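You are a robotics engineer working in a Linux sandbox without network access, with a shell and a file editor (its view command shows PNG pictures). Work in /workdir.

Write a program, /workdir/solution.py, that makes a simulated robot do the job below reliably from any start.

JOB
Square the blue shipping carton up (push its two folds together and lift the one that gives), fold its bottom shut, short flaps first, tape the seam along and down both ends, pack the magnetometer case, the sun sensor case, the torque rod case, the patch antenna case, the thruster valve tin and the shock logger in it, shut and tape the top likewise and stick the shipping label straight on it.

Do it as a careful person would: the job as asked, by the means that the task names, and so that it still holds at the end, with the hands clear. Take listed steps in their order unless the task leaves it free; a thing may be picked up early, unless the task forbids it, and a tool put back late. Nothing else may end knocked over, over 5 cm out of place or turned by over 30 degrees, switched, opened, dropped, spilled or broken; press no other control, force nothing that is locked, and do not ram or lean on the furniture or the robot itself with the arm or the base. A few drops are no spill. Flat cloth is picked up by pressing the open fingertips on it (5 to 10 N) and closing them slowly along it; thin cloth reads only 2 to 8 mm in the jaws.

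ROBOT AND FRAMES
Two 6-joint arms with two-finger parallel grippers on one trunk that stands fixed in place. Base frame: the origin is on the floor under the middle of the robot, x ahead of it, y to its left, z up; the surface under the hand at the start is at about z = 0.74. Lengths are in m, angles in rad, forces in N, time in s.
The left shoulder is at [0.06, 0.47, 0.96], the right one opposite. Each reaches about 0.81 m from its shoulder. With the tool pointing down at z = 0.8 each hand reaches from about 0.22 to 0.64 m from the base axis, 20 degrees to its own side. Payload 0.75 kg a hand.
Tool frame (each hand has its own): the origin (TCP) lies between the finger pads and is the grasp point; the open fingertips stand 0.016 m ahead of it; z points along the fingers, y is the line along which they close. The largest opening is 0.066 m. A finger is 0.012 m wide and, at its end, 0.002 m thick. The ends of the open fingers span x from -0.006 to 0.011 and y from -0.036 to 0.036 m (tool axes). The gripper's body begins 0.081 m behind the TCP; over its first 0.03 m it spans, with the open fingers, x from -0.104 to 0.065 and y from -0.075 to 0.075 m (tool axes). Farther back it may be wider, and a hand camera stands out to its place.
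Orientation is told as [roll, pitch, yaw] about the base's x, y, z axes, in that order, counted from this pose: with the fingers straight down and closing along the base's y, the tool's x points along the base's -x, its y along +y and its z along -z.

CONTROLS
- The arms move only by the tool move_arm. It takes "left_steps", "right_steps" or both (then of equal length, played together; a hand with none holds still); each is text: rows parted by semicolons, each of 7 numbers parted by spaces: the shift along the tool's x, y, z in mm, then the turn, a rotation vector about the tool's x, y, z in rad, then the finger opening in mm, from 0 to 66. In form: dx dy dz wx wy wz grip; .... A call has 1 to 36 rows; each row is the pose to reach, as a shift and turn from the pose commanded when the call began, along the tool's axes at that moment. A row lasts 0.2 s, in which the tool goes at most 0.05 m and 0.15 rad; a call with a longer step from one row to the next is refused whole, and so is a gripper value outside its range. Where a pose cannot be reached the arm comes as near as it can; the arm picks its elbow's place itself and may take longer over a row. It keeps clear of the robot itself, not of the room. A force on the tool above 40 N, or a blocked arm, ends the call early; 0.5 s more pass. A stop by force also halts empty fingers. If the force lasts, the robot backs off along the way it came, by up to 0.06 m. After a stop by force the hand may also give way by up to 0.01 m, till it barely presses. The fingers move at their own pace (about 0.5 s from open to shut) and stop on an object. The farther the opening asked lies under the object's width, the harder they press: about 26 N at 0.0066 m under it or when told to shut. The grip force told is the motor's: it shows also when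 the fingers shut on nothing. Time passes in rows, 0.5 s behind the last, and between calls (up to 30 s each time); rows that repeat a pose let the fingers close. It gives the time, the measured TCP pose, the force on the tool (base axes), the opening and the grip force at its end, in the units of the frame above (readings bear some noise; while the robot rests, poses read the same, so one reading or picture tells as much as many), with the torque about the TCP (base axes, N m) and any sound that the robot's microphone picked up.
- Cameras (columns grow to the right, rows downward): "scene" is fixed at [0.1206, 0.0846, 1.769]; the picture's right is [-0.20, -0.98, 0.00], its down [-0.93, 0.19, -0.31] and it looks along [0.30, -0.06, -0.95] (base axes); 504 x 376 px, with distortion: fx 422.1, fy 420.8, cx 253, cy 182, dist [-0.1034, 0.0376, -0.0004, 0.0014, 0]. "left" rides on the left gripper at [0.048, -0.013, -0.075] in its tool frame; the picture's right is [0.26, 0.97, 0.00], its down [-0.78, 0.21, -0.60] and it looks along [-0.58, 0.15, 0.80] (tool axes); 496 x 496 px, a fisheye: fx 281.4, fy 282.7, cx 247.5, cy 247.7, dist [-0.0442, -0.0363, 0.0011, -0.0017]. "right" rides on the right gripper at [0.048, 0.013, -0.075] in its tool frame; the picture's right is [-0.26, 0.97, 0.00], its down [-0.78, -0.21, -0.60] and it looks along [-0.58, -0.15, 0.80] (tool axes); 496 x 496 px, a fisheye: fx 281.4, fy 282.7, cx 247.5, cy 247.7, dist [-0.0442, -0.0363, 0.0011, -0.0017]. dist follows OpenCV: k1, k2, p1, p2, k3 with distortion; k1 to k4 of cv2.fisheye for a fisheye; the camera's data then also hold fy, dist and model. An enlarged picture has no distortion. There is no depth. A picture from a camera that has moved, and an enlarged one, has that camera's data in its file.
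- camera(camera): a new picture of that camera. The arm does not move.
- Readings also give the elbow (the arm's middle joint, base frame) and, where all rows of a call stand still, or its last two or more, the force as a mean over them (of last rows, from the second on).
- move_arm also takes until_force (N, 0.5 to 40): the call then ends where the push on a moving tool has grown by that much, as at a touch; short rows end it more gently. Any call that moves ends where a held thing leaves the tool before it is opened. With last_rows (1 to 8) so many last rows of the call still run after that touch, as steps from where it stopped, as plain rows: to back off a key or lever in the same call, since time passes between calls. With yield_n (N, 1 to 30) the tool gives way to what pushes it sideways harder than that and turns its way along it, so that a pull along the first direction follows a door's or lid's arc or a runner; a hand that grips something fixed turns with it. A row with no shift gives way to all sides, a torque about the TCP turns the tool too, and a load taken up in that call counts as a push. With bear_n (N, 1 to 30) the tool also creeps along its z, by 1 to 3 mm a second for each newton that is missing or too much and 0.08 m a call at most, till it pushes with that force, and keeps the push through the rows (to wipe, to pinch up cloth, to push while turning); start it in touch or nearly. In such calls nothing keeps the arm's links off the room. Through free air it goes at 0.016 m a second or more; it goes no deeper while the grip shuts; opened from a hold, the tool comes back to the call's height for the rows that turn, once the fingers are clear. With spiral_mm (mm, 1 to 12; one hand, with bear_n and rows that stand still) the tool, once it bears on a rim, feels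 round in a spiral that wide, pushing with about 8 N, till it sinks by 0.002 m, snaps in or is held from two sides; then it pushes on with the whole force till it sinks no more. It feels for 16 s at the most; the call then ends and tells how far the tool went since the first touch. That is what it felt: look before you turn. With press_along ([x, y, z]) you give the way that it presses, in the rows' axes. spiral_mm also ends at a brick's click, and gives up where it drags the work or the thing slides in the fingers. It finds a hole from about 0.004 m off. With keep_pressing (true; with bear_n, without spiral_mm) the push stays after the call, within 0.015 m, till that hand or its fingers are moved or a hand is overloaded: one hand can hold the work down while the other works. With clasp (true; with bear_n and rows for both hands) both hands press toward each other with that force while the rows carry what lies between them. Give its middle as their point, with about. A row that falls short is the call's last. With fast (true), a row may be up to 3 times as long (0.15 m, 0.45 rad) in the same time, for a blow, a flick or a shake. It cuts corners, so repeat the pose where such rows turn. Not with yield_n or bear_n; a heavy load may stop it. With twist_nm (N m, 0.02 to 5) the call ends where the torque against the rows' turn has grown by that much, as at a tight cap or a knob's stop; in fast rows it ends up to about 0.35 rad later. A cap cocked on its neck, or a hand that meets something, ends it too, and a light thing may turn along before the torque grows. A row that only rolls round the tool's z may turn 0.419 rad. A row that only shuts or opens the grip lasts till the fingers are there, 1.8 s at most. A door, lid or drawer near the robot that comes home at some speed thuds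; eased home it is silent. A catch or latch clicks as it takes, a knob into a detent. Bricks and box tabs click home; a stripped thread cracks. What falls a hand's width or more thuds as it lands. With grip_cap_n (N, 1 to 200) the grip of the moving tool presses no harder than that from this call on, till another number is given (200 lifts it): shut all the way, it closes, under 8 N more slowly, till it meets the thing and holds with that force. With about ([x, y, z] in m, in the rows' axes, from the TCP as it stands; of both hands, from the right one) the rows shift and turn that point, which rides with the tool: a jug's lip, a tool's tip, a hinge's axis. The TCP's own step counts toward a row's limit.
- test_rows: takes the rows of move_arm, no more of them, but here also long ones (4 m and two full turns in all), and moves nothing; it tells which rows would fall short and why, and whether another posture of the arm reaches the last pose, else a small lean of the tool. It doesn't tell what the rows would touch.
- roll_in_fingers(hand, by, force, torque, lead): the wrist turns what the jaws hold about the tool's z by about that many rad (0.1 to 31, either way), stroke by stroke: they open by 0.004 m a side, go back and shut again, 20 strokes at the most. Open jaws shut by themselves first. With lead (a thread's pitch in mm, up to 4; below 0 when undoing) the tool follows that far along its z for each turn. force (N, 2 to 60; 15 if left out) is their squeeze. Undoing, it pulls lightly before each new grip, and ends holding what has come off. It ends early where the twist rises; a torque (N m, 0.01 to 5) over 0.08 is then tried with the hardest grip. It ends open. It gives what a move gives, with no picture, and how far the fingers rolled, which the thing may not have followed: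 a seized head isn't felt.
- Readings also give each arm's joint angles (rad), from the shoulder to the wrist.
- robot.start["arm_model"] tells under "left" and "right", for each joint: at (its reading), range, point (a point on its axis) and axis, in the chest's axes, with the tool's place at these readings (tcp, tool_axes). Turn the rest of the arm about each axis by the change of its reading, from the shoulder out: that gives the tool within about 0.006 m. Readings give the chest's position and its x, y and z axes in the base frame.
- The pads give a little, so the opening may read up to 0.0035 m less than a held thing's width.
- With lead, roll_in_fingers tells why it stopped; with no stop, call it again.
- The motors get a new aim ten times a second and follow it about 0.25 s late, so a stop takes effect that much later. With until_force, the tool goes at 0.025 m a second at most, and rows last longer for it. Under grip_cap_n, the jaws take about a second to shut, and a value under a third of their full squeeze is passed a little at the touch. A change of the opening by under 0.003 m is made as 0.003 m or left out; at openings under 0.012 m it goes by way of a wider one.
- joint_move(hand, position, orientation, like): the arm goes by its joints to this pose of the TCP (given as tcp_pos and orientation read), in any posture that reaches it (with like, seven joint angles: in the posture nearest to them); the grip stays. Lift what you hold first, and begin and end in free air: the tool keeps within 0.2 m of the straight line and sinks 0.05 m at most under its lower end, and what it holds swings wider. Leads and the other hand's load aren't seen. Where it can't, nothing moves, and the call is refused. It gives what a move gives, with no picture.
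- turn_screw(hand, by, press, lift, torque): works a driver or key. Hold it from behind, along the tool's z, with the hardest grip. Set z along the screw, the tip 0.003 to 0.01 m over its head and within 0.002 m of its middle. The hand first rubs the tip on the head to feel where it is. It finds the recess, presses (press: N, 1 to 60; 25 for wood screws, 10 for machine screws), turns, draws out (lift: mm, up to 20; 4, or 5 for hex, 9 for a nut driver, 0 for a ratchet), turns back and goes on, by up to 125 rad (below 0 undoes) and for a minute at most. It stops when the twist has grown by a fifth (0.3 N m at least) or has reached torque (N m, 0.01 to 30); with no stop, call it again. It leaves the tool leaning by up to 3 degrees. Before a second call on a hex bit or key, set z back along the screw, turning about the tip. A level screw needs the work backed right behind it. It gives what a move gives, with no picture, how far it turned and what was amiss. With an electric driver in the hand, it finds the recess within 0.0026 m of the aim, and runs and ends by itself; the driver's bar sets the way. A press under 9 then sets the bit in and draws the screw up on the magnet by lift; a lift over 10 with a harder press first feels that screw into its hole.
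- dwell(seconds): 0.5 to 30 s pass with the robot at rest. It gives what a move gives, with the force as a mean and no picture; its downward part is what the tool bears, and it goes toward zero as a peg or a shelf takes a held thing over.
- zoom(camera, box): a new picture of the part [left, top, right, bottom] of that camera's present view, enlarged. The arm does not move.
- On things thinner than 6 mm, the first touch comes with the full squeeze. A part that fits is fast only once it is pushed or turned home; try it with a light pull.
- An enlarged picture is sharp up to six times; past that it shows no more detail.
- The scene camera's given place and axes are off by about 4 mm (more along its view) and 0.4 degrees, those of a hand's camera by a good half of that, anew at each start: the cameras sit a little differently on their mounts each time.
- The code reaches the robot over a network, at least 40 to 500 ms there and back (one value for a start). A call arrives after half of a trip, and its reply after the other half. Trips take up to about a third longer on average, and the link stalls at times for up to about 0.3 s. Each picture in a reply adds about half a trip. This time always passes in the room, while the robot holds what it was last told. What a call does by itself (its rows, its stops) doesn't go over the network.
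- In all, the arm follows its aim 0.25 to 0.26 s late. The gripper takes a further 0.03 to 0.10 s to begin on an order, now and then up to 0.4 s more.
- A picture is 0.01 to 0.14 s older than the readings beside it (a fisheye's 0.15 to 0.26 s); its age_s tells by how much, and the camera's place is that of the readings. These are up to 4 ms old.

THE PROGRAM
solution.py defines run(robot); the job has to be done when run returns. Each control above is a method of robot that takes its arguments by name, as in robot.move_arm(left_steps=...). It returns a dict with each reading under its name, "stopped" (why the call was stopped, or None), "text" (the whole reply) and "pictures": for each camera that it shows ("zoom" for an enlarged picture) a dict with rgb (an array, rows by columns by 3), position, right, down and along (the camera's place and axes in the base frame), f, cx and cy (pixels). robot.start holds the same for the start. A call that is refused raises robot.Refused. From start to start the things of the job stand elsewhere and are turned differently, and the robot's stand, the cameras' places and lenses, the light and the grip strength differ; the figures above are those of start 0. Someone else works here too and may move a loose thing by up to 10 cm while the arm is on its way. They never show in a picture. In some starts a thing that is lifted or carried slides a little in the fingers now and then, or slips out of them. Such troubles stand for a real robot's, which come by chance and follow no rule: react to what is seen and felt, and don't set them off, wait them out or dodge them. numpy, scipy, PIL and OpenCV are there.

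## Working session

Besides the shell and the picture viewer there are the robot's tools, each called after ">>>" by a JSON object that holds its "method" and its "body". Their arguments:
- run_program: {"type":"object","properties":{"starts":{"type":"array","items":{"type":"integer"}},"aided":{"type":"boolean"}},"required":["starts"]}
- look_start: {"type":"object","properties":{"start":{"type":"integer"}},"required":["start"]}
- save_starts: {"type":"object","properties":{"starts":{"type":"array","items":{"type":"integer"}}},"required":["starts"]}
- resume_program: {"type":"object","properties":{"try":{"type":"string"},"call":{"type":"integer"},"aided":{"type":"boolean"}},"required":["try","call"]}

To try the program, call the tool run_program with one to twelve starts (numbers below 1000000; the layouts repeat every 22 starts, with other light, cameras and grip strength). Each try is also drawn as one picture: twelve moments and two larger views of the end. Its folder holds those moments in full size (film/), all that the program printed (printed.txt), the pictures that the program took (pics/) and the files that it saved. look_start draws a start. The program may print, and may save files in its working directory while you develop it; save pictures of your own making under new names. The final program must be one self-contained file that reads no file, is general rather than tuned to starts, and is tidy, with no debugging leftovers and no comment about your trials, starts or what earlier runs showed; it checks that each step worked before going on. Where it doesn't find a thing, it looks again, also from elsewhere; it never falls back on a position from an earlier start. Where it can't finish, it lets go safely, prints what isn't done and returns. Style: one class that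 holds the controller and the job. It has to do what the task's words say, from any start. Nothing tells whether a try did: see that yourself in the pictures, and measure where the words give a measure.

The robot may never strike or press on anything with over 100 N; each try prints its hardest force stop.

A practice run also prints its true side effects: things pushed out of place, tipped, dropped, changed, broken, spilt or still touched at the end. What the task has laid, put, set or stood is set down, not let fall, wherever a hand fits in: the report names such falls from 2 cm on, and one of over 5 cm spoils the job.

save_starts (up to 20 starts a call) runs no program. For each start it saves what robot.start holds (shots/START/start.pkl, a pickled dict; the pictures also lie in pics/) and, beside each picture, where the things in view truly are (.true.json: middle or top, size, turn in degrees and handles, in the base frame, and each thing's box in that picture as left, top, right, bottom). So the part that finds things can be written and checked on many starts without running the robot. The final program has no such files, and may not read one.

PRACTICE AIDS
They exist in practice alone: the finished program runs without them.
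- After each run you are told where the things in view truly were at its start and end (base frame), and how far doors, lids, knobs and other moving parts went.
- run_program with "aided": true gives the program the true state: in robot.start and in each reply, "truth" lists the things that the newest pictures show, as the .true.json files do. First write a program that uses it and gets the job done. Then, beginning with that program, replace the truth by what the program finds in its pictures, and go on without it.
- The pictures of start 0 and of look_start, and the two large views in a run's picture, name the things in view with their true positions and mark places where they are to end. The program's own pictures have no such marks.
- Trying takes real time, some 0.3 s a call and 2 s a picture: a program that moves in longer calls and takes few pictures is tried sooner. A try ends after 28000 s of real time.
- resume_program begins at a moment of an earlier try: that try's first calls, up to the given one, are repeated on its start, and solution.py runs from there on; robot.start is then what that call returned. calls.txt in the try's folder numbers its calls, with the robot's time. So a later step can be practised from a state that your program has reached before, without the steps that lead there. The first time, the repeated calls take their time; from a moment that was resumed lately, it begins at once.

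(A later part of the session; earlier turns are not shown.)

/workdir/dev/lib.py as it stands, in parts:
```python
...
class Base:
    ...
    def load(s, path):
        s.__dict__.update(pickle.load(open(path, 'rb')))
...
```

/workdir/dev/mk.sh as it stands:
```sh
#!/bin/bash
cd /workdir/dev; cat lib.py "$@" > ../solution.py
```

View /tmp/a.png

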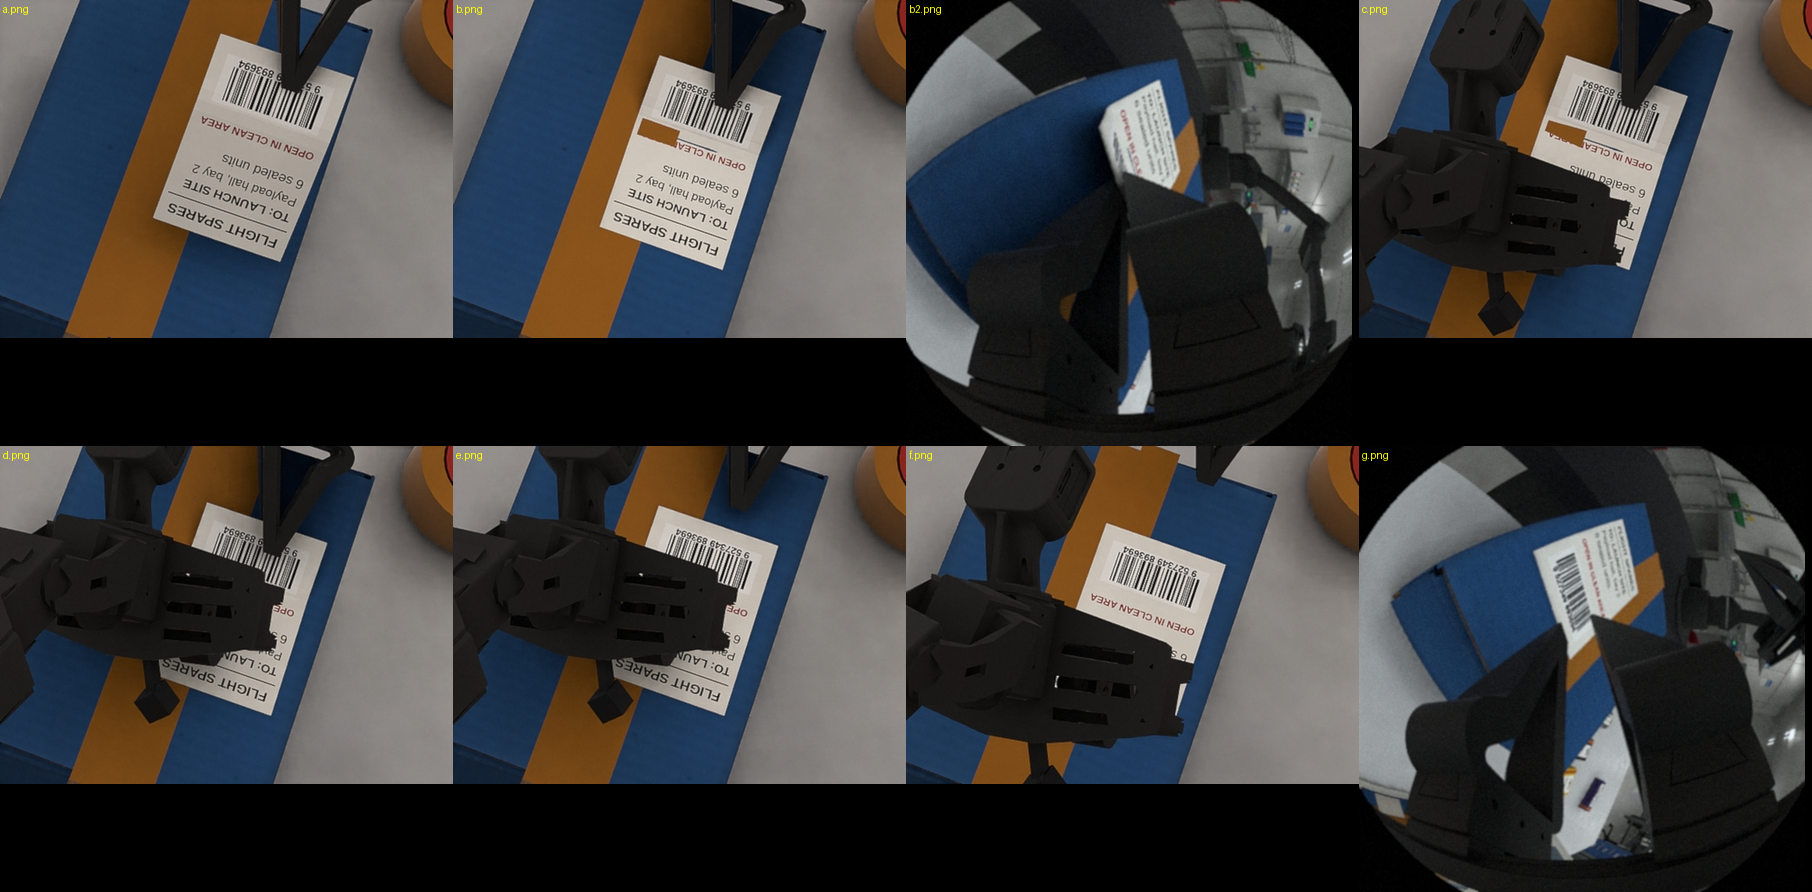

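```bash
cd /workdir; for r in 015 016 017; do echo "### $r"; sed -n '/^def run/,$p' runs/${r}_start2/solution.py | cut -c1-260; tail -25 runs/${r}_start2/printed.txt | cut -c1-230; done; grep -n "def at(" -A4 dev/lib.py; python3 - <<'E'
import json,glob,collections
S=collections.defaultdict(set)
for f in glob.glob('/workdir/shots/*/pics/*.true.json'):
    for t in json.load(open(f))['things']:
        if 'size' in t: S[t['name']].add((tuple(t['size']),t.get('tilt'),tuple(t.get('foot_top_z',()))))
for k,v in S.items(): print(k,v)
import pickle
for st in range(20):
    d=pickle.load(open(f'/workdir/shots/{st}/start.pkl','rb')); print(st,d['pictures']['scene']['position'],d['left_tcp_pos'],d['right_tcp_pos'],d['chest position'])
E
```

```text
### 015
def run(robot):
    s = Base(robot); s.load('/workdir/runs/014_start2/c2.pkl')
    c=s.truth['carton']; C=V(*c['centre']); C[2]=0.74; a=rad(c['yaw']); ex=V(math.cos(a),math.sin(a),0); ey=np.cross(UP,ex)
    def T(t): return frame(ex*math.sin(rad(t))-UP*math.cos(rad(t)), y=-ex)
    H=C+ex*0.12; H[2]=0.7435
    def P(t,tr,r): R=T(tr); return at(H+r*(ex*math.cos(rad(t))+UP*math.sin(rad(t)))+R[:,2]*0.008,R)
    def rep(name): s.show(); s.view(name,C+UP*0.05,0.24); c=s.truth['carton']; print(c['centre'],c['tilt'], s.joints()['left wall'],s.joints()['right wall'])
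    s.go(right=P(100,30,0.15),step=0.008,turn=0.06); rep('a')
    s.go(left=(s.cmd['left'][0]-ex*0.04+UP*0.02,None),step=0.01); s.go(left=(s.cmd['left'][0]-ex*0.15+UP*0.2,None)); rep('b')
    for i,top in enumerate([135,150,165]):
        s.play({'right':[P(t,30,0.155) for t in range(103,top+1,4)]}); rep('c%d'%i)
        s.play({'right':[P(t,30,0.172) for t in range(top,100,-4)]}); rep('d%d'%i)
        s.play({'right':[P(t,30,0.172) for t in range(100,60,-4)]}); rep('e%d'%i)
        s.play({'right':[P(t,30,0.165) for t in range(64,100,4)]})
[29] t=34.4  | l [0.441 0.113 0.746] e[6.8 6.3 1.6] r[ 0.9 -0.   2.9] F[-3.6  7.9  2.3] g0.0 | r [ 0.383 -0.099  0.913] e[-2.4  0.5 14.5] r[ 1.  -0.9  2.2] F[-7.4 -8.9 11.8] g0.0
[0.41, -0.022, 0.746] 2 106.9 106.9
[32] t=38.4  | l [0.481 0.291 0.952] e[ -5.1   1.5 -12.3] r[0.3 1.9 2.3] F[-0.7  0.4 -3.7] g0.0 | r [ 0.383 -0.099  0.905] e[-2.7  0.9  7.3] r[ 0.4 -0.5  2.2] F[-1.8 -3.1  5.3] g0.0
[0.411, -0.02, 0.742] 0 105.4 107.1
[34] t=39.8  | l [0.482 0.292 0.953] e[ -4.9   2.1 -11.3] r[0.3 1.9 2.2] F[-0.2 -0.1 -2.8] g0.0 | r [ 0.39  -0.08   0.896] e[-18.6 -61.1  36. ] r[ 1.5 -1.4  2.7] F[-4.4 -6.3 -3.3] g0.0
[0.415, -0.011, 0.742] 0 105.4 111.9
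[36] t=41.0  | l [0.482 0.292 0.954] e[ -4.6   2.1 -10.8] r[0.2 1.8 2.2] F[ 0.8 -0.7 -2.2] g0.0 | r [ 0.391 -0.079  0.898] e[  2.4   8.4 -20.3] r[ 2.1 -2.   2.7] F[-0.5 -3.2 -1.4] g0.0
[0.415, -0.011, 0.742] 0 105.4 111.8
[38] t=44.0  | l [0.482 0.292 0.955] e[-4.1  2.1 -9.5] r[0.3 1.6 2.2] F[ 0.4 -0.4 -3.1] g0.0 | r [ 0.356 -0.191  0.888] e[ -1.5   5.9 -17. ] r[ 0.3 -0.2  2.9] F[0.4 3.4 9.3] g0.0
[0.416, -0.008, 0.742] 0 78.6 78.6
[41] t=48.0  | l [0.483 0.292 0.956] e[-3.6  2.6 -8.6] r[0.3 1.5 2.2] F[ 2.6  0.7 -2.1] g0.0 | r [ 0.389 -0.079  0.883] e[-25.3 -79.8  47.8] r[ 0.6 -1.1  2.3] F[-0.9 -2.1  2.3] g0.0
[0.43, 0.025, 0.742] 0 106.1 106.1
[43] t=49.2  | l [0.483 0.292 0.957] e[-3.8  2.5 -8.1] r[0.2 1.4 2.2] F[ 1.  -0.3 -1.3] g0.0 | r [ 0.389 -0.079  0.884] e[  1.2  11.2 -34.9] r[ 0.9 -1.4  2.3] F[ 1.8 -0.2  6.1] g0.0
[0.43, 0.025, 0.742] 0 106.1 106.1
[45] t=52.1  | l [0.483 0.292 0.957] e[-3.6  2.6 -7.6] r[0.2 1.3 2.2] F[ 1.8 -0.2 -1.5] g0.0 | r [ 0.361 -0.184  0.872] e[  3.8  13.3 -33.1] r[ 0.9 -1.1  2.3] F[ 0.  -0.5  3.2] g0.0
[0.438, 0.041, 0.742] 0 62.6 62.6
[48] t=56.0  | l [0.483 0.292 0.958] e[-3.3  2.5 -6.7] r[0.2 1.2 2.2] F[ 1.3 -0.8 -1.6] g0.0 | r [ 0.387 -0.077  0.869] e[-31.6 -94.7  73. ] r[ 0.7 -0.9  2.2] F[-2.8 -4.5  1.6] g0.0
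[0.472, 0.163, 0.742] 0 46.5 46.5
[50] t=57.2  | l [0.483 0.292 0.958] e[-3.2  2.5 -6.5] r[0.2 1.2 2.2] F[ 1.6  0.  -1.8] g0.0 | r [ 0.388 -0.075  0.872] e[  0.7  18.2 -47.7] r[ 1.2 -1.3  2.3] F[ 0.4 -0.3  3. ] g0.0
[0.472, 0.163, 0.742] 0 46.5 46.5
[52] t=60.2  | l [0.483 0.292 0.958] e[-3.2  2.6 -6.2] r[0.3 1.1 2.2] F[ 2.1  0.9 -1.2] g0.0 | r [ 0.358 -0.181  0.833] e[  1.2  15.5 -72.2] r[-0.8  0.8  2.6] F[ 4.2  6.2 -2.3] g0.0
[0.474, 0.173, 0.742] 0 38.6 38.6
### 016
def run(robot):
    s = Base(robot); s.load('/workdir/runs/014_start2/c2.pkl')
    c=s.truth['carton']; C=V(*c['centre']); C[2]=0.74; a=rad(c['yaw']); ex=V(math.cos(a),math.sin(a),0); ey=np.cross(UP,ex)
    def T(t): return frame(ex*math.sin(rad(t))-UP*math.cos(rad(t)), y=-ex)
    H=C+ex*0.12; H[2]=0.7435
    def corner(t,r): return H+r*(ex*math.cos(rad(t))+UP*math.sin(rad(t)))
    def rep(name=None): s.show(); s.view(name,C+UP*0.05,0.24); c=s.truth['carton']; print(c['centre'],c['tilt'], s.joints()['left wall'],s.joints()['right wall']); return max(s.joints()['right wall'],0)
    s.play({'right':[at(corner(t,0.18),T(0)) for t in range(88,40,-4)]}); s.go(right=(s.cmd['right'][0]+ex*0.02+UP*0.03,None)); t0=rep()
    def N(t,r,back=0,d=0.025):
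        R=T(-max(15,min(55,(180-t)/2))); return (*at(corner(t,r)+R[:,2]*(d*math.cos(rad(t/2))-back),R), 2000*d*math.sin(rad(t/2)))
    s.go(right=N(t0,0.172,0.04)[:2],grips={'right':40},step=0.02); s.go(right=N(t0,0.172)[:2],step=0.01); s.view('a',C+UP*0.05,0.24)
    s.play({'right':[N(t,0.165) for t in range(int(t0),101,4)]}); 
    s.play({'right':[N(100,0.155)]}); rep('b')
    s.go(left=(s.cmd['left'][0]-ex*0.04+UP*0.02,None),step=0.01); s.go(left=(s.cmd['left'][0]-ex*0.15+UP*0.2,None))
    s.save('c3')
    for i,top in enumerate([135,150,167]):
        s.play({'right':[N(t,0.158) for t in range(103,top+1,4)]}); rep('c%d'%i)
        s.play({'right':[N(t,0.17) for t in range(top,90,-4)]+[N(t,0.18) for t in range(90,70,-4)]}); s.go(right=N(72,0.18,0.04)[:2]); t0=rep('e%d'%i)
        s.go(right=N(t0,0.17)[:2],step=0.01)
        s.play({'right':[N(t,0.158) for t in range(int(t0),104,4)]+[N(104,0.158)]})
[47] t=66.2  | l [0.484 0.291 0.957] e[-3  2 -7] F[ 2  1 -2] g0.0 | r [0.414 0.002 0.877] e[ 1  5 39] F[ -6 -11  22] g48.2
[0.419, 0.004, 0.742] 0 135.0 135.0
[50] t=72.3  | l [0.484 0.291 0.959] e[-3  2 -6] F[ 1 -1 -2] g0.0 | r [ 0.355 -0.208  0.93 ] e[ 1  1 -6] F[ 4  2 -2] g31.2
[0.396, -0.043, 0.742] 0 135.0 86.2
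[54] t=81.1  | l [0.484 0.291 0.96 ] e[-3  2 -5] F[0 0 0] g0.0 | r [0.427 0.031 0.877] e[0 0 0] F[4 5 5] g48.2 STOP stopped in row 17 (right hand): the force on the tool passed its limit at 40 N (the readin
[0.429, 0.035, 0.742] 0 135.0 135.0
Traceback (most recent call last):
  File "solution.py", line 201, in run
    s.play({'right':[N(t,0.17) for t in range(top,90,-4)]+[N(t,0.18) for t in range(90,70,-4)]}); s.go(right=N(72,0.18,0.04)[:2]); t0=rep('e%d'%i)
    ~~~~~~^^^^^^^^^^^^^^^^^^^^^^^^^^^^^^^^^^^^^^^^^^^^^^^^^^^^^^^^^^^^^^^^^^^^^^^^^^^^^^^^^^^^^^
  File "solution.py", line 71, in play
    r = s.call('move_arm', **args, **k)
  File "solution.py", line 40, in call
    return s.note(getattr(s.r, name)(**k))
                  ~~~~~~~~~~~~~~~~~~^^^^^
Refused: row 1 steps farther than a row can; nothing moved
### 017
def run(robot):
    s = Base(robot); s.load('/workdir/runs/016_start2/c3.pkl')
    c=s.truth['carton']; C=V(*c['centre']); C[2]=0.74; a=rad(c['yaw']); ex=V(math.cos(a),math.sin(a),0); ey=np.cross(UP,ex)
    def T(t): return frame(ex*math.sin(rad(t))-UP*math.cos(rad(t)), y=-ex)
    H=C+ex*0.12; H[2]=0.7435
    def corner(t,r): return H+r*(ex*math.cos(rad(t))+UP*math.sin(rad(t)))
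    def rep(name=None): s.view(name,C+UP*0.05,0.24); c=s.truth['carton']; print(s.last['time'],c['centre'],c['tilt'],s.joints()['right wall']); return max(s.joints()['right wall'],0)
    def N(t,r,back=0,d=0.025):
        R=T(-max(15,min(55,(180-t)/2))); return (*at(corner(t,r)+R[:,2]*(d*math.cos(rad(t/2))-back),R), 2000*d*math.sin(rad(t/2)))
    for i,wait in enumerate([20,0,20]):
        s.play({'right':[N(t,0.158) for t in range(103,136,4)]}); rep()
        if wait: s.call('dwell',seconds=wait); s.show()
        s.play({'right':[N(t,0.17) for t in range(135,90,-4)]+[N(t,0.18) for t in range(90,70,-4)]}); s.go(right=N(72,0.18,0.04)[:2]); t0=rep()
        s.call('dwell',seconds=10); t0=rep()
        if i==0: s.save('c4')
        s.go(right=N(t0,0.17)[:2],step=0.01)
        s.play({'right':[N(t,0.158) for t in range(int(t0),104,4)]+[N(104,0.158)]})
52.7 [0.408, -0.024, 0.742] 0 135.0
[42] t=73.6  | l [0.484 0.291 0.958] e[-3  2 -6] F[1 0 0] g0.0 | r [ 0.404 -0.024  0.876] e[-3  2 15] F[-2 -4  9] g46.4
78.7 [0.398, -0.042, 0.742] 0 85.4
89.5 [0.398, -0.042, 0.742] 0 85.4
checkpoint c4 call 47
96.5 [0.407, -0.023, 0.742] 0 135.0
101.9 [0.395, -0.042, 0.742] 0 85.8
112.8 [0.395, -0.042, 0.742] 0 85.8
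119.8 [0.404, -0.023, 0.742] 0 135.0
[61] t=140.7  | l [0.484 0.291 0.963] e[-3  2 -2] F[0 0 0] g0.0 | r [ 0.405 -0.024  0.876] e[-2  2 15] F[-2 -3 10] g44.7
145.8 [0.391, -0.042, 0.742] 0 86.5
156.7 [0.391, -0.042, 0.742] 0 86.5
173:def at(tip, R): return (np.asarray(tip, float) - 0.016 * R[:, 2], R)
174-def tip(s, h):
175-    p, R = s.pose(h); return p + 0.016 * R[:, 2]
176-Base.tip = tip
177-def state(s, tag=''):
magnetometer case {((0.075, 0.05, 0.028), 0, (0.74, 0.768))}
blue shipping carton inside {((0.228, 0.158), None, ())}
sun sensor case {((0.07, 0.045, 0.026), 0, (0.74, 0.766))}
torque rod case {((0.1, 0.028, 0.028), 0, (0.74, 0.768))}
patch antenna case {((0.055, 0.052, 0.022), 0, (0.74, 0.762))}
thruster valve tin {((0.048, 0.048, 0.032), 0, (0.74, 0.772))}
shock logger {((0.06, 0.036, 0.02), 0, (0.74, 0.76))}
shipping label {((0.076, 0.114, 0.0), 0, (0.814, 0.816))}
blue shipping carton {((0.24, 0.101, 0.004), 0, (0.74, 0.743))}
0 [0.1206 0.0846 1.769 ] [0.4205, 0.2359, 0.9868] [0.2804, -0.0722, 1.0785] [-0.0001, 0.0002, 0.9599]
1 [ 0.218  -0.0596  1.8422] [0.4195, 0.2555, 1.0194] [0.2667, -0.1144, 1.0742] [-0.0001, -0.0002, 0.9599]
2 [0.1171 0.1706 1.817 ] [0.4127, 0.3642, 1.0594] [0.2872, -0.0394, 1.0559] [-0.0001, 0.0, 0.9602]
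3 [ 0.3022 -0.1946  1.8116] [0.312, 0.1672, 1.0588] [0.2767, -0.0868, 1.0488] [-0.0, 0.0, 0.96]
4 [ 0.2893 -0.7966  1.3843] [0.3405, 0.2437, 1.0793] [0.3501, -0.0522, 1.0329] [0.0001, -0.0, 0.96]
5 [0.176  0.3385 1.8051] [0.4149, 0.356, 0.9996] [0.3446, -0.0785, 0.9692] [0.0001, -0.0001, 0.9598]
6 [0.2619 0.3344 1.7915] [0.356, 0.3316, 1.0679] [0.2893, -0.0049, 0.996] [-0.0001, 0.0, 0.9599]
7 [ 7.5000e-03 -5.0000e-04  2.1463e+00] [0.3338, 0.3482, 1.002] [0.2853, -0.0506, 0.9493] [-0.0001, 0.0, 0.9601]
8 [0.0546 0.1937 2.1364] [0.3502, 0.2284, 0.9937] [0.2822, -0.0662, 1.0487] [-0.0001, -0.0001, 0.9599]
9 [ 0.2244 -0.1166  1.822 ] [0.3651, 0.2044, 0.9957] [0.2724, -0.1001, 1.0696] [0.0001, 0.0001, 0.9601]
10 [0.2336 0.0569 1.8422] [0.3905, 0.1489, 0.9699] [0.3139, -0.1645, 1.0776] [-0.0002, 0.0, 0.96]
11 [0.2337 0.0496 1.8243] [0.3565, 0.2191, 1.0598] [0.2864, -0.0444, 1.0726] [-0.0001, -0.0, 0.9601]
12 [0.1846 0.1924 1.7931] [0.4802, 0.3288, 0.971] [0.2854, -0.0534, 1.0764] [-0.0001, 0.0001, 0.96]
13 [ 0.2801 -0.0912  1.8275] [0.3492, 0.0586, 1.0109] [0.4089, -0.295, 1.001] [-0.0, -0.0, 0.96]
14 [0.1329 0.1069 1.7926] [0.4177, 0.2986, 1.0098] [0.2816, -0.0697, 1.0404] [0.0001, -0.0, 0.96]
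15 [0.2509 0.1961 1.8003] [0.3454, 0.2359, 1.0803] [0.2867, -0.0428, 1.0685] [-0.0, 0.0, 0.9599]
16 [ 0.0977 -0.0913  2.1642] [0.3391, 0.1019, 1.0301] [0.3729, -0.1887, 0.9741] [-0.0, 0.0002, 0.9599]
17 [0.2515 0.7073 1.4846] [0.3602, 0.2125, 1.0196] [0.334, -0.1168, 1.0374] [-0.0002, -0.0002, 0.9599]
18 [ 0.2965 -0.3663  1.7954] [0.3562, 0.2195, 1.0638] [0.2835, -0.0627, 1.0749] [-0.0, 0.0, 0.96]
19 [0.1882 0.2056 1.7951] [0.4106, 0.3493, 0.9877] [0.2877, -0.0381, 1.075] [-0.0001, -0.0, 0.9599]
```

```bash
cd /workdir; ls; ls src dev; wc -l src/*.py; cat src/mk.sh; cat src/00_head.py
```

```text
dev
pics
runs
shots
solution.py
src
start0
dev:
cal1.py
cal2.py
cal3.py
cal4.py
cal5.py
cal6.py
dry.py
e1.py
e10.py
e11.py
e12.py
e13.py
e2.py
e3.py
e4.py
e5.py
e6.py
e7.py
e8.py
e9.py
fit1.py
flaps.py
last.sh
lay.py
lib.py
mk.sh
mont.py
vis.py

src:
00_head.py
10_cam.py
30_motion.py
dev.py
dry.py
mk.sh
x1.py
x10.py
x2.py
x3.py
x4.py
x5.py
x6.py
x7.py
x8.py
x9.py
xg.py
  166 src/00_head.py
    7 src/10_cam.py
  118 src/30_motion.py
   33 src/dev.py
   36 src/dry.py
   21 src/x1.py
   17 src/x10.py
   14 src/x2.py
   13 src/x3.py
   13 src/x4.py
   11 src/x5.py
   10 src/x6.py
   22 src/x7.py
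   26 src/x8.py
   12 src/x9.py
    3 src/xg.py
  522 total
#!/bin/bash
cd /workdir/src; cat [0-8][0-9]_*.py dev.py "$@" > ../solution.py
"""Square up, tape, pack and label a shipping carton with two arms.

Poses are 4 x 4 matrices in the base frame. A hand's pose is that of the point between its fingertips.
"""
import math

import cv2
import numpy as np
from scipy.optimize import least_squares
from scipy.spatial.transform import Rotation

LEFT, RIGHT = HANDS = ("left", "right")
UP = np.array([0.0, 0.0, 1.0])
TABLE = 0.74
rad = math.radians


class Failed(Exception):
    """A step of the job could not be done."""


# ---------------------------------------------------------------- geometry

def vec(*values):
    return np.array(values, float)


def unit(v):
    return np.asarray(v, float) / np.linalg.norm(v, axis=-1, keepdims=True)


def heading(angle):
    return vec(math.cos(angle), math.sin(angle), 0)


def azimuth(v):
    return math.atan2(v[1], v[0])


def wrap(angle, period=2 * math.pi):
    return (angle + period / 2) % period - period / 2


def rot(rotvec):
    return cv2.Rodrigues(np.asarray(rotvec, float))[0]


def rotvec(R):
    return Rotation.from_matrix(R).as_rotvec()


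def pose(p=(0, 0, 0), R=None):
    T = np.eye(4)
    T[:3, 3] = p
    if R is not None:
        T[:3, :3] = R
    return T


def facing(p, z, x=None, y=None):
    """The pose at p with this z axis and with its x or y axis as near as can be to the one given."""
    z = unit(z)
    x = unit(np.cross(y if x is None else np.cross(z, x), z))
    return pose(p, np.column_stack([x, np.cross(z, x), z]))


def upright(p, yaw):
    return pose(p, rot(UP * yaw))


def apply(T, points):
    return np.asarray(points, float) @ T[:3, :3].T + T[:3, 3]


def inverse(T):
    return pose(-T[:3, :3].T @ T[:3, 3], T[:3, :3].T)


def shifted(T, by):
    return pose(by) @ T


def backed(T, by):
    """The hand pose drawn back along its fingers."""
    return T @ pose((0, 0, -by))


def turned(T, by, about):
    R = rot(by)
    return pose(about - R @ about, R) @ T


def blend(A, B, t):
    return pose(A[:3, 3] + (B[:3, 3] - A[:3, 3]) * t, A[:3, :3] @ rot(rotvec(A[:3, :3].T @ B[:3, :3]) * t))


def apart(A, B):
    """Distance and angle between two poses."""
    return np.linalg.norm(B[:3, 3] - A[:3, 3]), np.linalg.norm(rotvec(A[:3, :3].T @ B[:3, :3]))


# ---------------------------------------------------------------- the arms
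# Joints: azimuth, shoulder, elbow, forearm roll, wrist bend, tool roll; right-handed on both arms.

SHOULDER = {LEFT: vec(0.06, 0.47, 0.96), RIGHT: vec(0.06, -0.47, 0.96)}
JOINT_SIGN = {LEFT: vec(-1, 1, 1, -1, 1, -1), RIGHT: np.ones(6)}
JOINT_LOW = vec(-3.054, -1.815, 0.035, -3.054, -1.833, -3.054)
JOINT_HIGH = vec(3.054, 1.222, 3.107, 3.054, 2.199, 3.054)
UPPER_ARM, FOREARM, HAND, TIP = vec(0.06, 0, 0.3), 0.3, 0.2157, 0.016
FINGERS_DOWN = np.diag([-1.0, 1.0, -1.0])
OPEN = 0.066
COMPLIANCE = vec(0, 0.0049, 0.0105, 0, 0, 0)
NO_LOAD = (0, (0, 0, 0))


def chain(hand, q):
    """The fingertip pose, and a point on and the axis of each joint."""
    R, frames = np.eye(3), []
    for angle, axis in zip(q, np.eye(3)[[2, 1, 1, 2, 1, 2]]):
        R = R @ rot(axis * angle)
        frames.append((R, R @ axis))
    elbow = SHOULDER[hand] + frames[1][0] @ UPPER_ARM
    wrist = elbow + frames[2][0][:, 2] * FOREARM
    points = np.array([SHOULDER[hand], SHOULDER[hand], elbow, wrist, wrist, wrist])
    return pose(wrist + R[:, 2] * HAND, R), points, np.array([axis for _, axis in frames])


def forward(hand, q):
    return chain(hand, q)[0]


def joint_room(q):
    return min((q - JOINT_LOW).min(), (JOINT_HIGH - q).min())


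def solve(hand, T, near=None):
    """Joint angles for a fingertip pose, nearest to the ones given, or None if it is out of reach."""
    w = T[:3, 3] - T[:3, 2] * HAND - SHOULDER[hand]
    d, upper, crank = np.linalg.norm(w), np.linalg.norm(UPPER_ARM), math.atan2(UPPER_ARM[0], UPPER_ARM[2])
    if not 0.1 < d < upper + FOREARM - 0.003:
        return None
    shoulder = math.atan2(math.hypot(w[0], w[1]), w[2]) - crank
    shoulder -= math.acos((upper ** 2 + d ** 2 - FOREARM ** 2) / (2 * upper * d))
    elbow = math.pi + crank - math.acos((upper ** 2 + FOREARM ** 2 - d ** 2) / (2 * upper * FOREARM))
    M = (rot(UP * azimuth(w)) @ rot((0, shoulder + elbow, 0))).T @ T[:3, :3]
    q = vec(azimuth(w), shoulder, elbow, math.atan2(M[1, 2], M[0, 2]), math.acos(np.clip(M[2, 2], -1, 1)),
            math.atan2(M[2, 1], -M[2, 0]))
    both = [q, wrap(q * vec(1, 1, 1, 1, -1, 1) + vec(0, 0, 0, math.pi, 0, math.pi))]
    if near is None:
        both = sorted((q for q in both if joint_room(q) > 0.12), key=lambda q: abs(q[3]))
        return both[0] if both else None
    q = min((near + wrap(q - near) for q in both), key=lambda q: np.abs(q - near).sum())
    return q if joint_room(q) > 0.03 else None


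def drag(hand, q, side, load):
    """How far each motor's aim has to lead its joint to bear the arm's weight and a load, and to beat friction."""
    T, points, axes = chain(hand, q)
    masses = (((points[1] + points[2]) / 2, 1.2, 2), ((points[2] + points[3]) / 2, 0.9, 3), (points[3], 0.5, 4),
              (apply(T, (-0.01, 0, 0.08 - HAND)), 0.9, 6))
    weight = sum((np.cross(at - points, -9.81 * mass * UP) * axes).sum(1) * (np.arange(6) < borne_by)
                 for at, mass, borne_by in masses)
    carried = (np.cross(apply(T, load[1]) - points, -9.81 * load[0] * UP) * axes).sum(1)
    friction = vec(4.2, 10 + 0.85 * abs(weight[1]) + 2.5 * abs(carried[1]), 11.3, 6, 6, 6)
    return (friction * side - vec(0, 2.45, 0.85, 12, 10, 0) * weight) / 1000 - COMPLIANCE * carried
```

```bash
cd /workdir/src; cat 10_cam.py 30_motion.py dev.py dry.py
```

```text
# What is calibrated on the way: the joints' zero points, then each camera's shift and turn on its mount.
OFFSETS = {LEFT: slice(0, 6), RIGHT: slice(6, 12)}
MOUNTS = {LEFT: slice(12, 18), RIGHT: slice(18, 24), "scene": slice(24, 30)}
PRIOR = vec(*[0.015, 0.012, 0.012, 0.045, 0.04, 0.04] * 2, *([0.0015] * 3 + [0.003] * 3) * 2,
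            0.003, 0.003, 0.006, 0.005, 0.005, 0.005)


class Packer:
    """The controller and the job."""

    def __init__(self, robot):
        self.robot = robot
        self.reading = robot.start
        self.calibration = np.zeros(len(PRIOR))
        self.doubt = np.diag(PRIOR ** 2)
        self.grip = {hand: OPEN for hand in HANDS}
        self.load = {hand: NO_LOAD for hand in HANDS}
        self.sent, self.joints, self.side = {}, {}, {}
        for hand in HANDS:
            self.restart_from_reading(hand)

    # ------------------------------------------------------------ moving

    def call(self, control, **arguments):
        reply = getattr(self.robot, control)(**arguments)
        if "left_tcp_pos" in reply:
            self.reading = reply
        return reply

    def read_pose(self, hand):
        R = Rotation.from_euler("xyz", self.reading[hand + "_orientation"]).as_matrix() @ FINGERS_DOWN
        return backed(pose(self.reading[hand + "_tcp_pos"], R), -TIP)

    def read_joints(self, hand):
        q = np.delete(self.reading[hand + "_joint angles"], 2) * JOINT_SIGN[hand]
        exact = solve(hand, self.read_pose(hand), q)
        return q if exact is None else exact

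    def restart_from_reading(self, hand):
        self.sent[hand], self.joints[hand], self.side[hand] = self.read_pose(hand), self.read_joints(hand), np.zeros(6)

    def offsets(self, hand):
        return self.calibration[OFFSETS[hand]]

    def at(self, hand):
        """Where the hand truly is."""
        return forward(hand, self.read_joints(hand) + self.offsets(hand))

    def aim(self, hand):
        """Where the hand was last told to be."""
        return forward(hand, self.joints[hand] + self.offsets(hand))

    def lag(self, hand):
        """How far something holds the fingertips off their aim."""
        return self.at(hand)[:3, 3] - self.aim(hand)[:3, 3]

    def gap(self, hand):
        return self.reading[hand + "_finger_gap"]

    def send(self, rows, **options):
        """Play rows of (joint angles, opening) for one hand or both. Tells whether they ran to their end."""
        aims = {}
        for hand in rows:
            aims[hand] = [(self.sent[hand], self.grip[hand])]
            for q, opening in rows[hand]:
                self.side[hand] = np.clip(self.side[hand] + (q - self.joints[hand]) / 0.0015, -1, 1)
                self.joints[hand], self.grip[hand] = q, opening
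                aims[hand].append((forward(hand, q + drag(hand, q, self.side[hand], self.load[hand])), opening))
        fine = {hand: [] for hand in rows}
        for i in range(len(aims[hand]) - 1):
            steps = [apart(backed(a[i][0], TIP), backed(a[i + 1][0], TIP)) for a in aims.values()]
            parts = 1 + int((np.array(steps) / (0.048, 0.145)).max())
            for hand, a in aims.items():
                fine[hand] += [(blend(a[i][0], a[i + 1][0], (k + 1) / parts), a[i + 1][1]) for k in range(parts)]
        for first in range(0, len(fine[hand]), 36):
            text = {}
            for hand in rows:
                origin, lines = inverse(backed(self.sent[hand], TIP)), []
                for T, opening in fine[hand][first:first + 36]:
                    step = origin @ backed(T, TIP)
                    numbers = [*step[:3, 3] * 1000, *rotvec(step[:3, :3]), min(opening, OPEN) * 1000]
                    lines.append(" ".join(f"{n:.5f}" for n in numbers))
                    self.sent[hand] = T
                text[hand + "_steps"] = "; ".join(lines)
            if self.call("move_arm", **text, **options)["stopped"]:
                for hand in rows:
                    self.restart_from_reading(hand)
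                return False
        return True

    def move(self, paths, speed=0.15, rest=0, **options):
        """Lead one hand or both through key poses, each a pose or a pair of pose and opening."""
        keys = {}
        for hand, path in paths.items():
            keys[hand] = [(self.aim(hand), self.grip[hand])]
            for key in path if isinstance(path, list) else [path]:
                keys[hand].append(key if isinstance(key, tuple) else (key, keys[hand][-1][1]))
        rows = {hand: [(self.joints[hand], None)] for hand in paths}
        for i in range(len(keys[hand]) - 1):
            steps = [apart(k[i][0], k[i + 1][0]) for k in keys.values()]
            parts = 1 + int((np.array(steps) / (0.2 * speed, min(0.125, 1.2 * speed))).max())
            for hand, k in keys.items():
                for part in range(parts):
                    T = blend(k[i][0], k[i + 1][0], (part + 1) / parts)
                    q = solve(hand, T, rows[hand][-1][0] + self.offsets(hand))
                    if q is None:
                        raise Failed(f"the {hand} hand can't reach {np.round(T[:3, 3], 2)}")
                    rows[hand].append((q - self.offsets(hand), k[i + 1][1]))
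        return self.send({hand: r[1:] + r[-1:] * rest for hand, r in rows.items()}, **options)

    def swing(self, hand, T, opening=None, near=None):
        """Take the hand to a pose by the straight way of its joints."""
        goal = solve(hand, T, near)
        if goal is None:
            raise Failed(f"the {hand} hand can't reach {np.round(T[:3, 3], 2)}")
        start, goal = self.joints[hand], goal - self.offsets(hand)
        way = [forward(hand, start + (goal - start) * t) for t in np.linspace(0, 1, 9)]
        parts = 1 + int(8 * (np.array([apart(a, b) for a, b in zip(way, way[1:])]) / (0.042, 0.135)).max())
        opening = self.grip[hand] if opening is None else opening
        return self.send({hand: [(start + (goal - start) * (k + 1) / parts, opening) for k in range(parts)]})

    def set_grip(self, openings, **options):
        return self.send({hand: [(self.joints[hand], g)] * 3 for hand, g in openings.items()}, **options)


import pickle
from PIL import Image
np.set_printoptions(precision=3, suppress=True, linewidth=200)
class Dev(Packer):
    def __init__(s, robot):
        s.n = 0; s.truth = {}; s.note(robot.start); super().__init__(robot)
    def note(s, r):
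        for t in r.get('truth', []) or []: s.truth[t['name'].replace('blue shipping ', '')] = t
    def call(s, control, **k):
        s.n += 1; r = super().call(control, **k); s.note(r)
        if 'heard' in r.get('text', ''): print('   ', s.n, r['text'][r['text'].index('heard'):][:80].strip())
        if r.get('stopped'): s.show('STOP ' + str(r['stopped'])[:100])
        return r
    def show(s, tag=''):
        o = f"[{s.n}] t={s.reading['time']:.0f} {tag}"
        for h in HANDS:
            o += f" | {h[0]} {s.at(h)[:3,3]} e{np.round(s.lag(h)*1000).astype(int)} F{np.round(s.reading[h+'_force']).astype(int)} g{s.gap(h)*1000:.1f}"
        print(o)
    def save(s, name):
        pickle.dump({k: v for k, v in s.__dict__.items() if k not in ('robot', 'reading')}, open(name + '.pkl', 'wb')); print('checkpoint', name, 'call', s.n)
    def restore(s, path): s.__dict__.update(pickle.load(open(path, 'rb')))
    def shot(s, name, cam='scene', p=None, r=0.22):
        if p is None: pic = s.call('camera', camera=cam)['pictures'][cam]
        else:
            c = s.scene; d = np.asarray(p) - c['position']; z = d @ c['along']; u = vec(c['cx'], c['cy']) + c['f'] * vec(d @ c['right'], d @ c['down']) / z; k = c['f'] * r / z; H, W = c['rgb'].shape[:2]
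            pic = s.call('zoom', camera=cam, box=[int(v) for v in (max(0, u[0] - k * W / H), max(0, u[1] - k), min(W - 1, u[0] + k * W / H), min(H - 1, u[1] + k))])['pictures']['zoom']
        if name: Image.fromarray(pic['rgb']).save(name + '.png')
        return pic
    def state(s, tag=''):
        c = s.truth.get('carton'); g = s.truth.get('red tape gun')
        print(tag, 'carton', c and (c['centre'], c['yaw'], c['tilt']), ' '.join(''.join(w[0] for w in k.split()[1:]) + f"={v['now']:.0f}" for k, v in s.truth.items() if 'now' in v), 'gun', g and (g['centre'], g['yaw'], g['tilt']))
    def rep(s, name=None, p=(0.38, -0.02, 0.9), r=0.22): s.show(); s.shot(name, 'scene', p, r); s.state(name or '')
#!/usr/bin/env python3
# dry run of solution.py on an ideal robot: only checks reach and row sizes
import sys, pickle, json, os, runpy, numpy as np
st=int(sys.argv[1]); M=runpy.run_path('/workdir/solution.py'); globals().update({k:v for k,v in M.items() if not k.startswith('__')})
class Refused(Exception): pass
class R:
    Refused=Refused
    def __init__(s):
        s.start=dict(pickle.load(open(f'/workdir/shots/{st}/start.pkl','rb'))); s.start['truth']=[]
        p=Packer(s); s.P=dict(p.sent); s.q=dict(p.joints); s.t=0; s.g={h:0.066 for h in HANDS}
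        if len(sys.argv)>2:
            d=pickle.load(open(sys.argv[2],'rb'))
            if 'sent' in d: s.P=dict(d['sent']); s.q={h:solve(h,s.P[h],d['joints'][h]) for h in HANDS}
            else: s.P={h:backed(pose(*d['cmd'][h]),-TIP) for h in HANDS}; s.q={h:solve(h,s.P[h]) for h in HANDS}
            s.start.update(s.rep())
    def rep(s):
        r={k:v for k,v in s.start.items() if k!='pictures'}; r['stopped']=None; r['time']=s.t; r['text']=''
        for h in HANDS:
            T=backed(s.P[h],TIP); r[h+'_tcp_pos']=list(T[:3,3]); r[h+'_orientation']=list(Rotation.from_matrix(T[:3,:3]@FINGERS_DOWN).as_euler('xyz')); r[h+'_joint angles']=list(np.insert(s.q[h]*JOINT_SIGN[h],2,0)); r[h+'_finger_gap']=s.g[h]
        return r
    def move_arm(s,**k):
        for h in HANDS:
            if h+'_steps' not in k: continue
            T0=backed(s.P[h],TIP); rows=[np.array(r.split(),float) for r in k[h+'_steps'].split(';')]
            for r in rows:
                T=T0@pose(r[:3]/1000,rot(r[3:6])); a,b=apart(backed(s.P[h],TIP),T)
                if a>0.05 or b>0.15: print('ROW TOO LONG',h,a,b)
                T=backed(T,-TIP); q=solve(h,T,s.q[h])
                if q is None: print('UNREACHED',h,T[:3,3]); q=s.q[h]
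                if np.abs(q-s.q[h]).max()>0.5: print('JUMP',h,s.q[h],q)
                s.P[h]=T; s.q[h]=q; s.g[h]=r[6]/1000
        s.t+=0.2*len(rows)+0.7; return s.rep()
    def dwell(s,seconds): s.t+=seconds; return s.rep()
    def camera(s,camera): return dict(s.rep(),pictures=s.start['pictures'])
    def zoom(s,camera,box): return dict(s.rep(),pictures={'zoom':s.start['pictures'][camera]})
os.makedirs('/tmp/dry',exist_ok=True); os.chdir('/tmp/dry'); r=R(); M['run'](r); print('dry ok',r.t)
```

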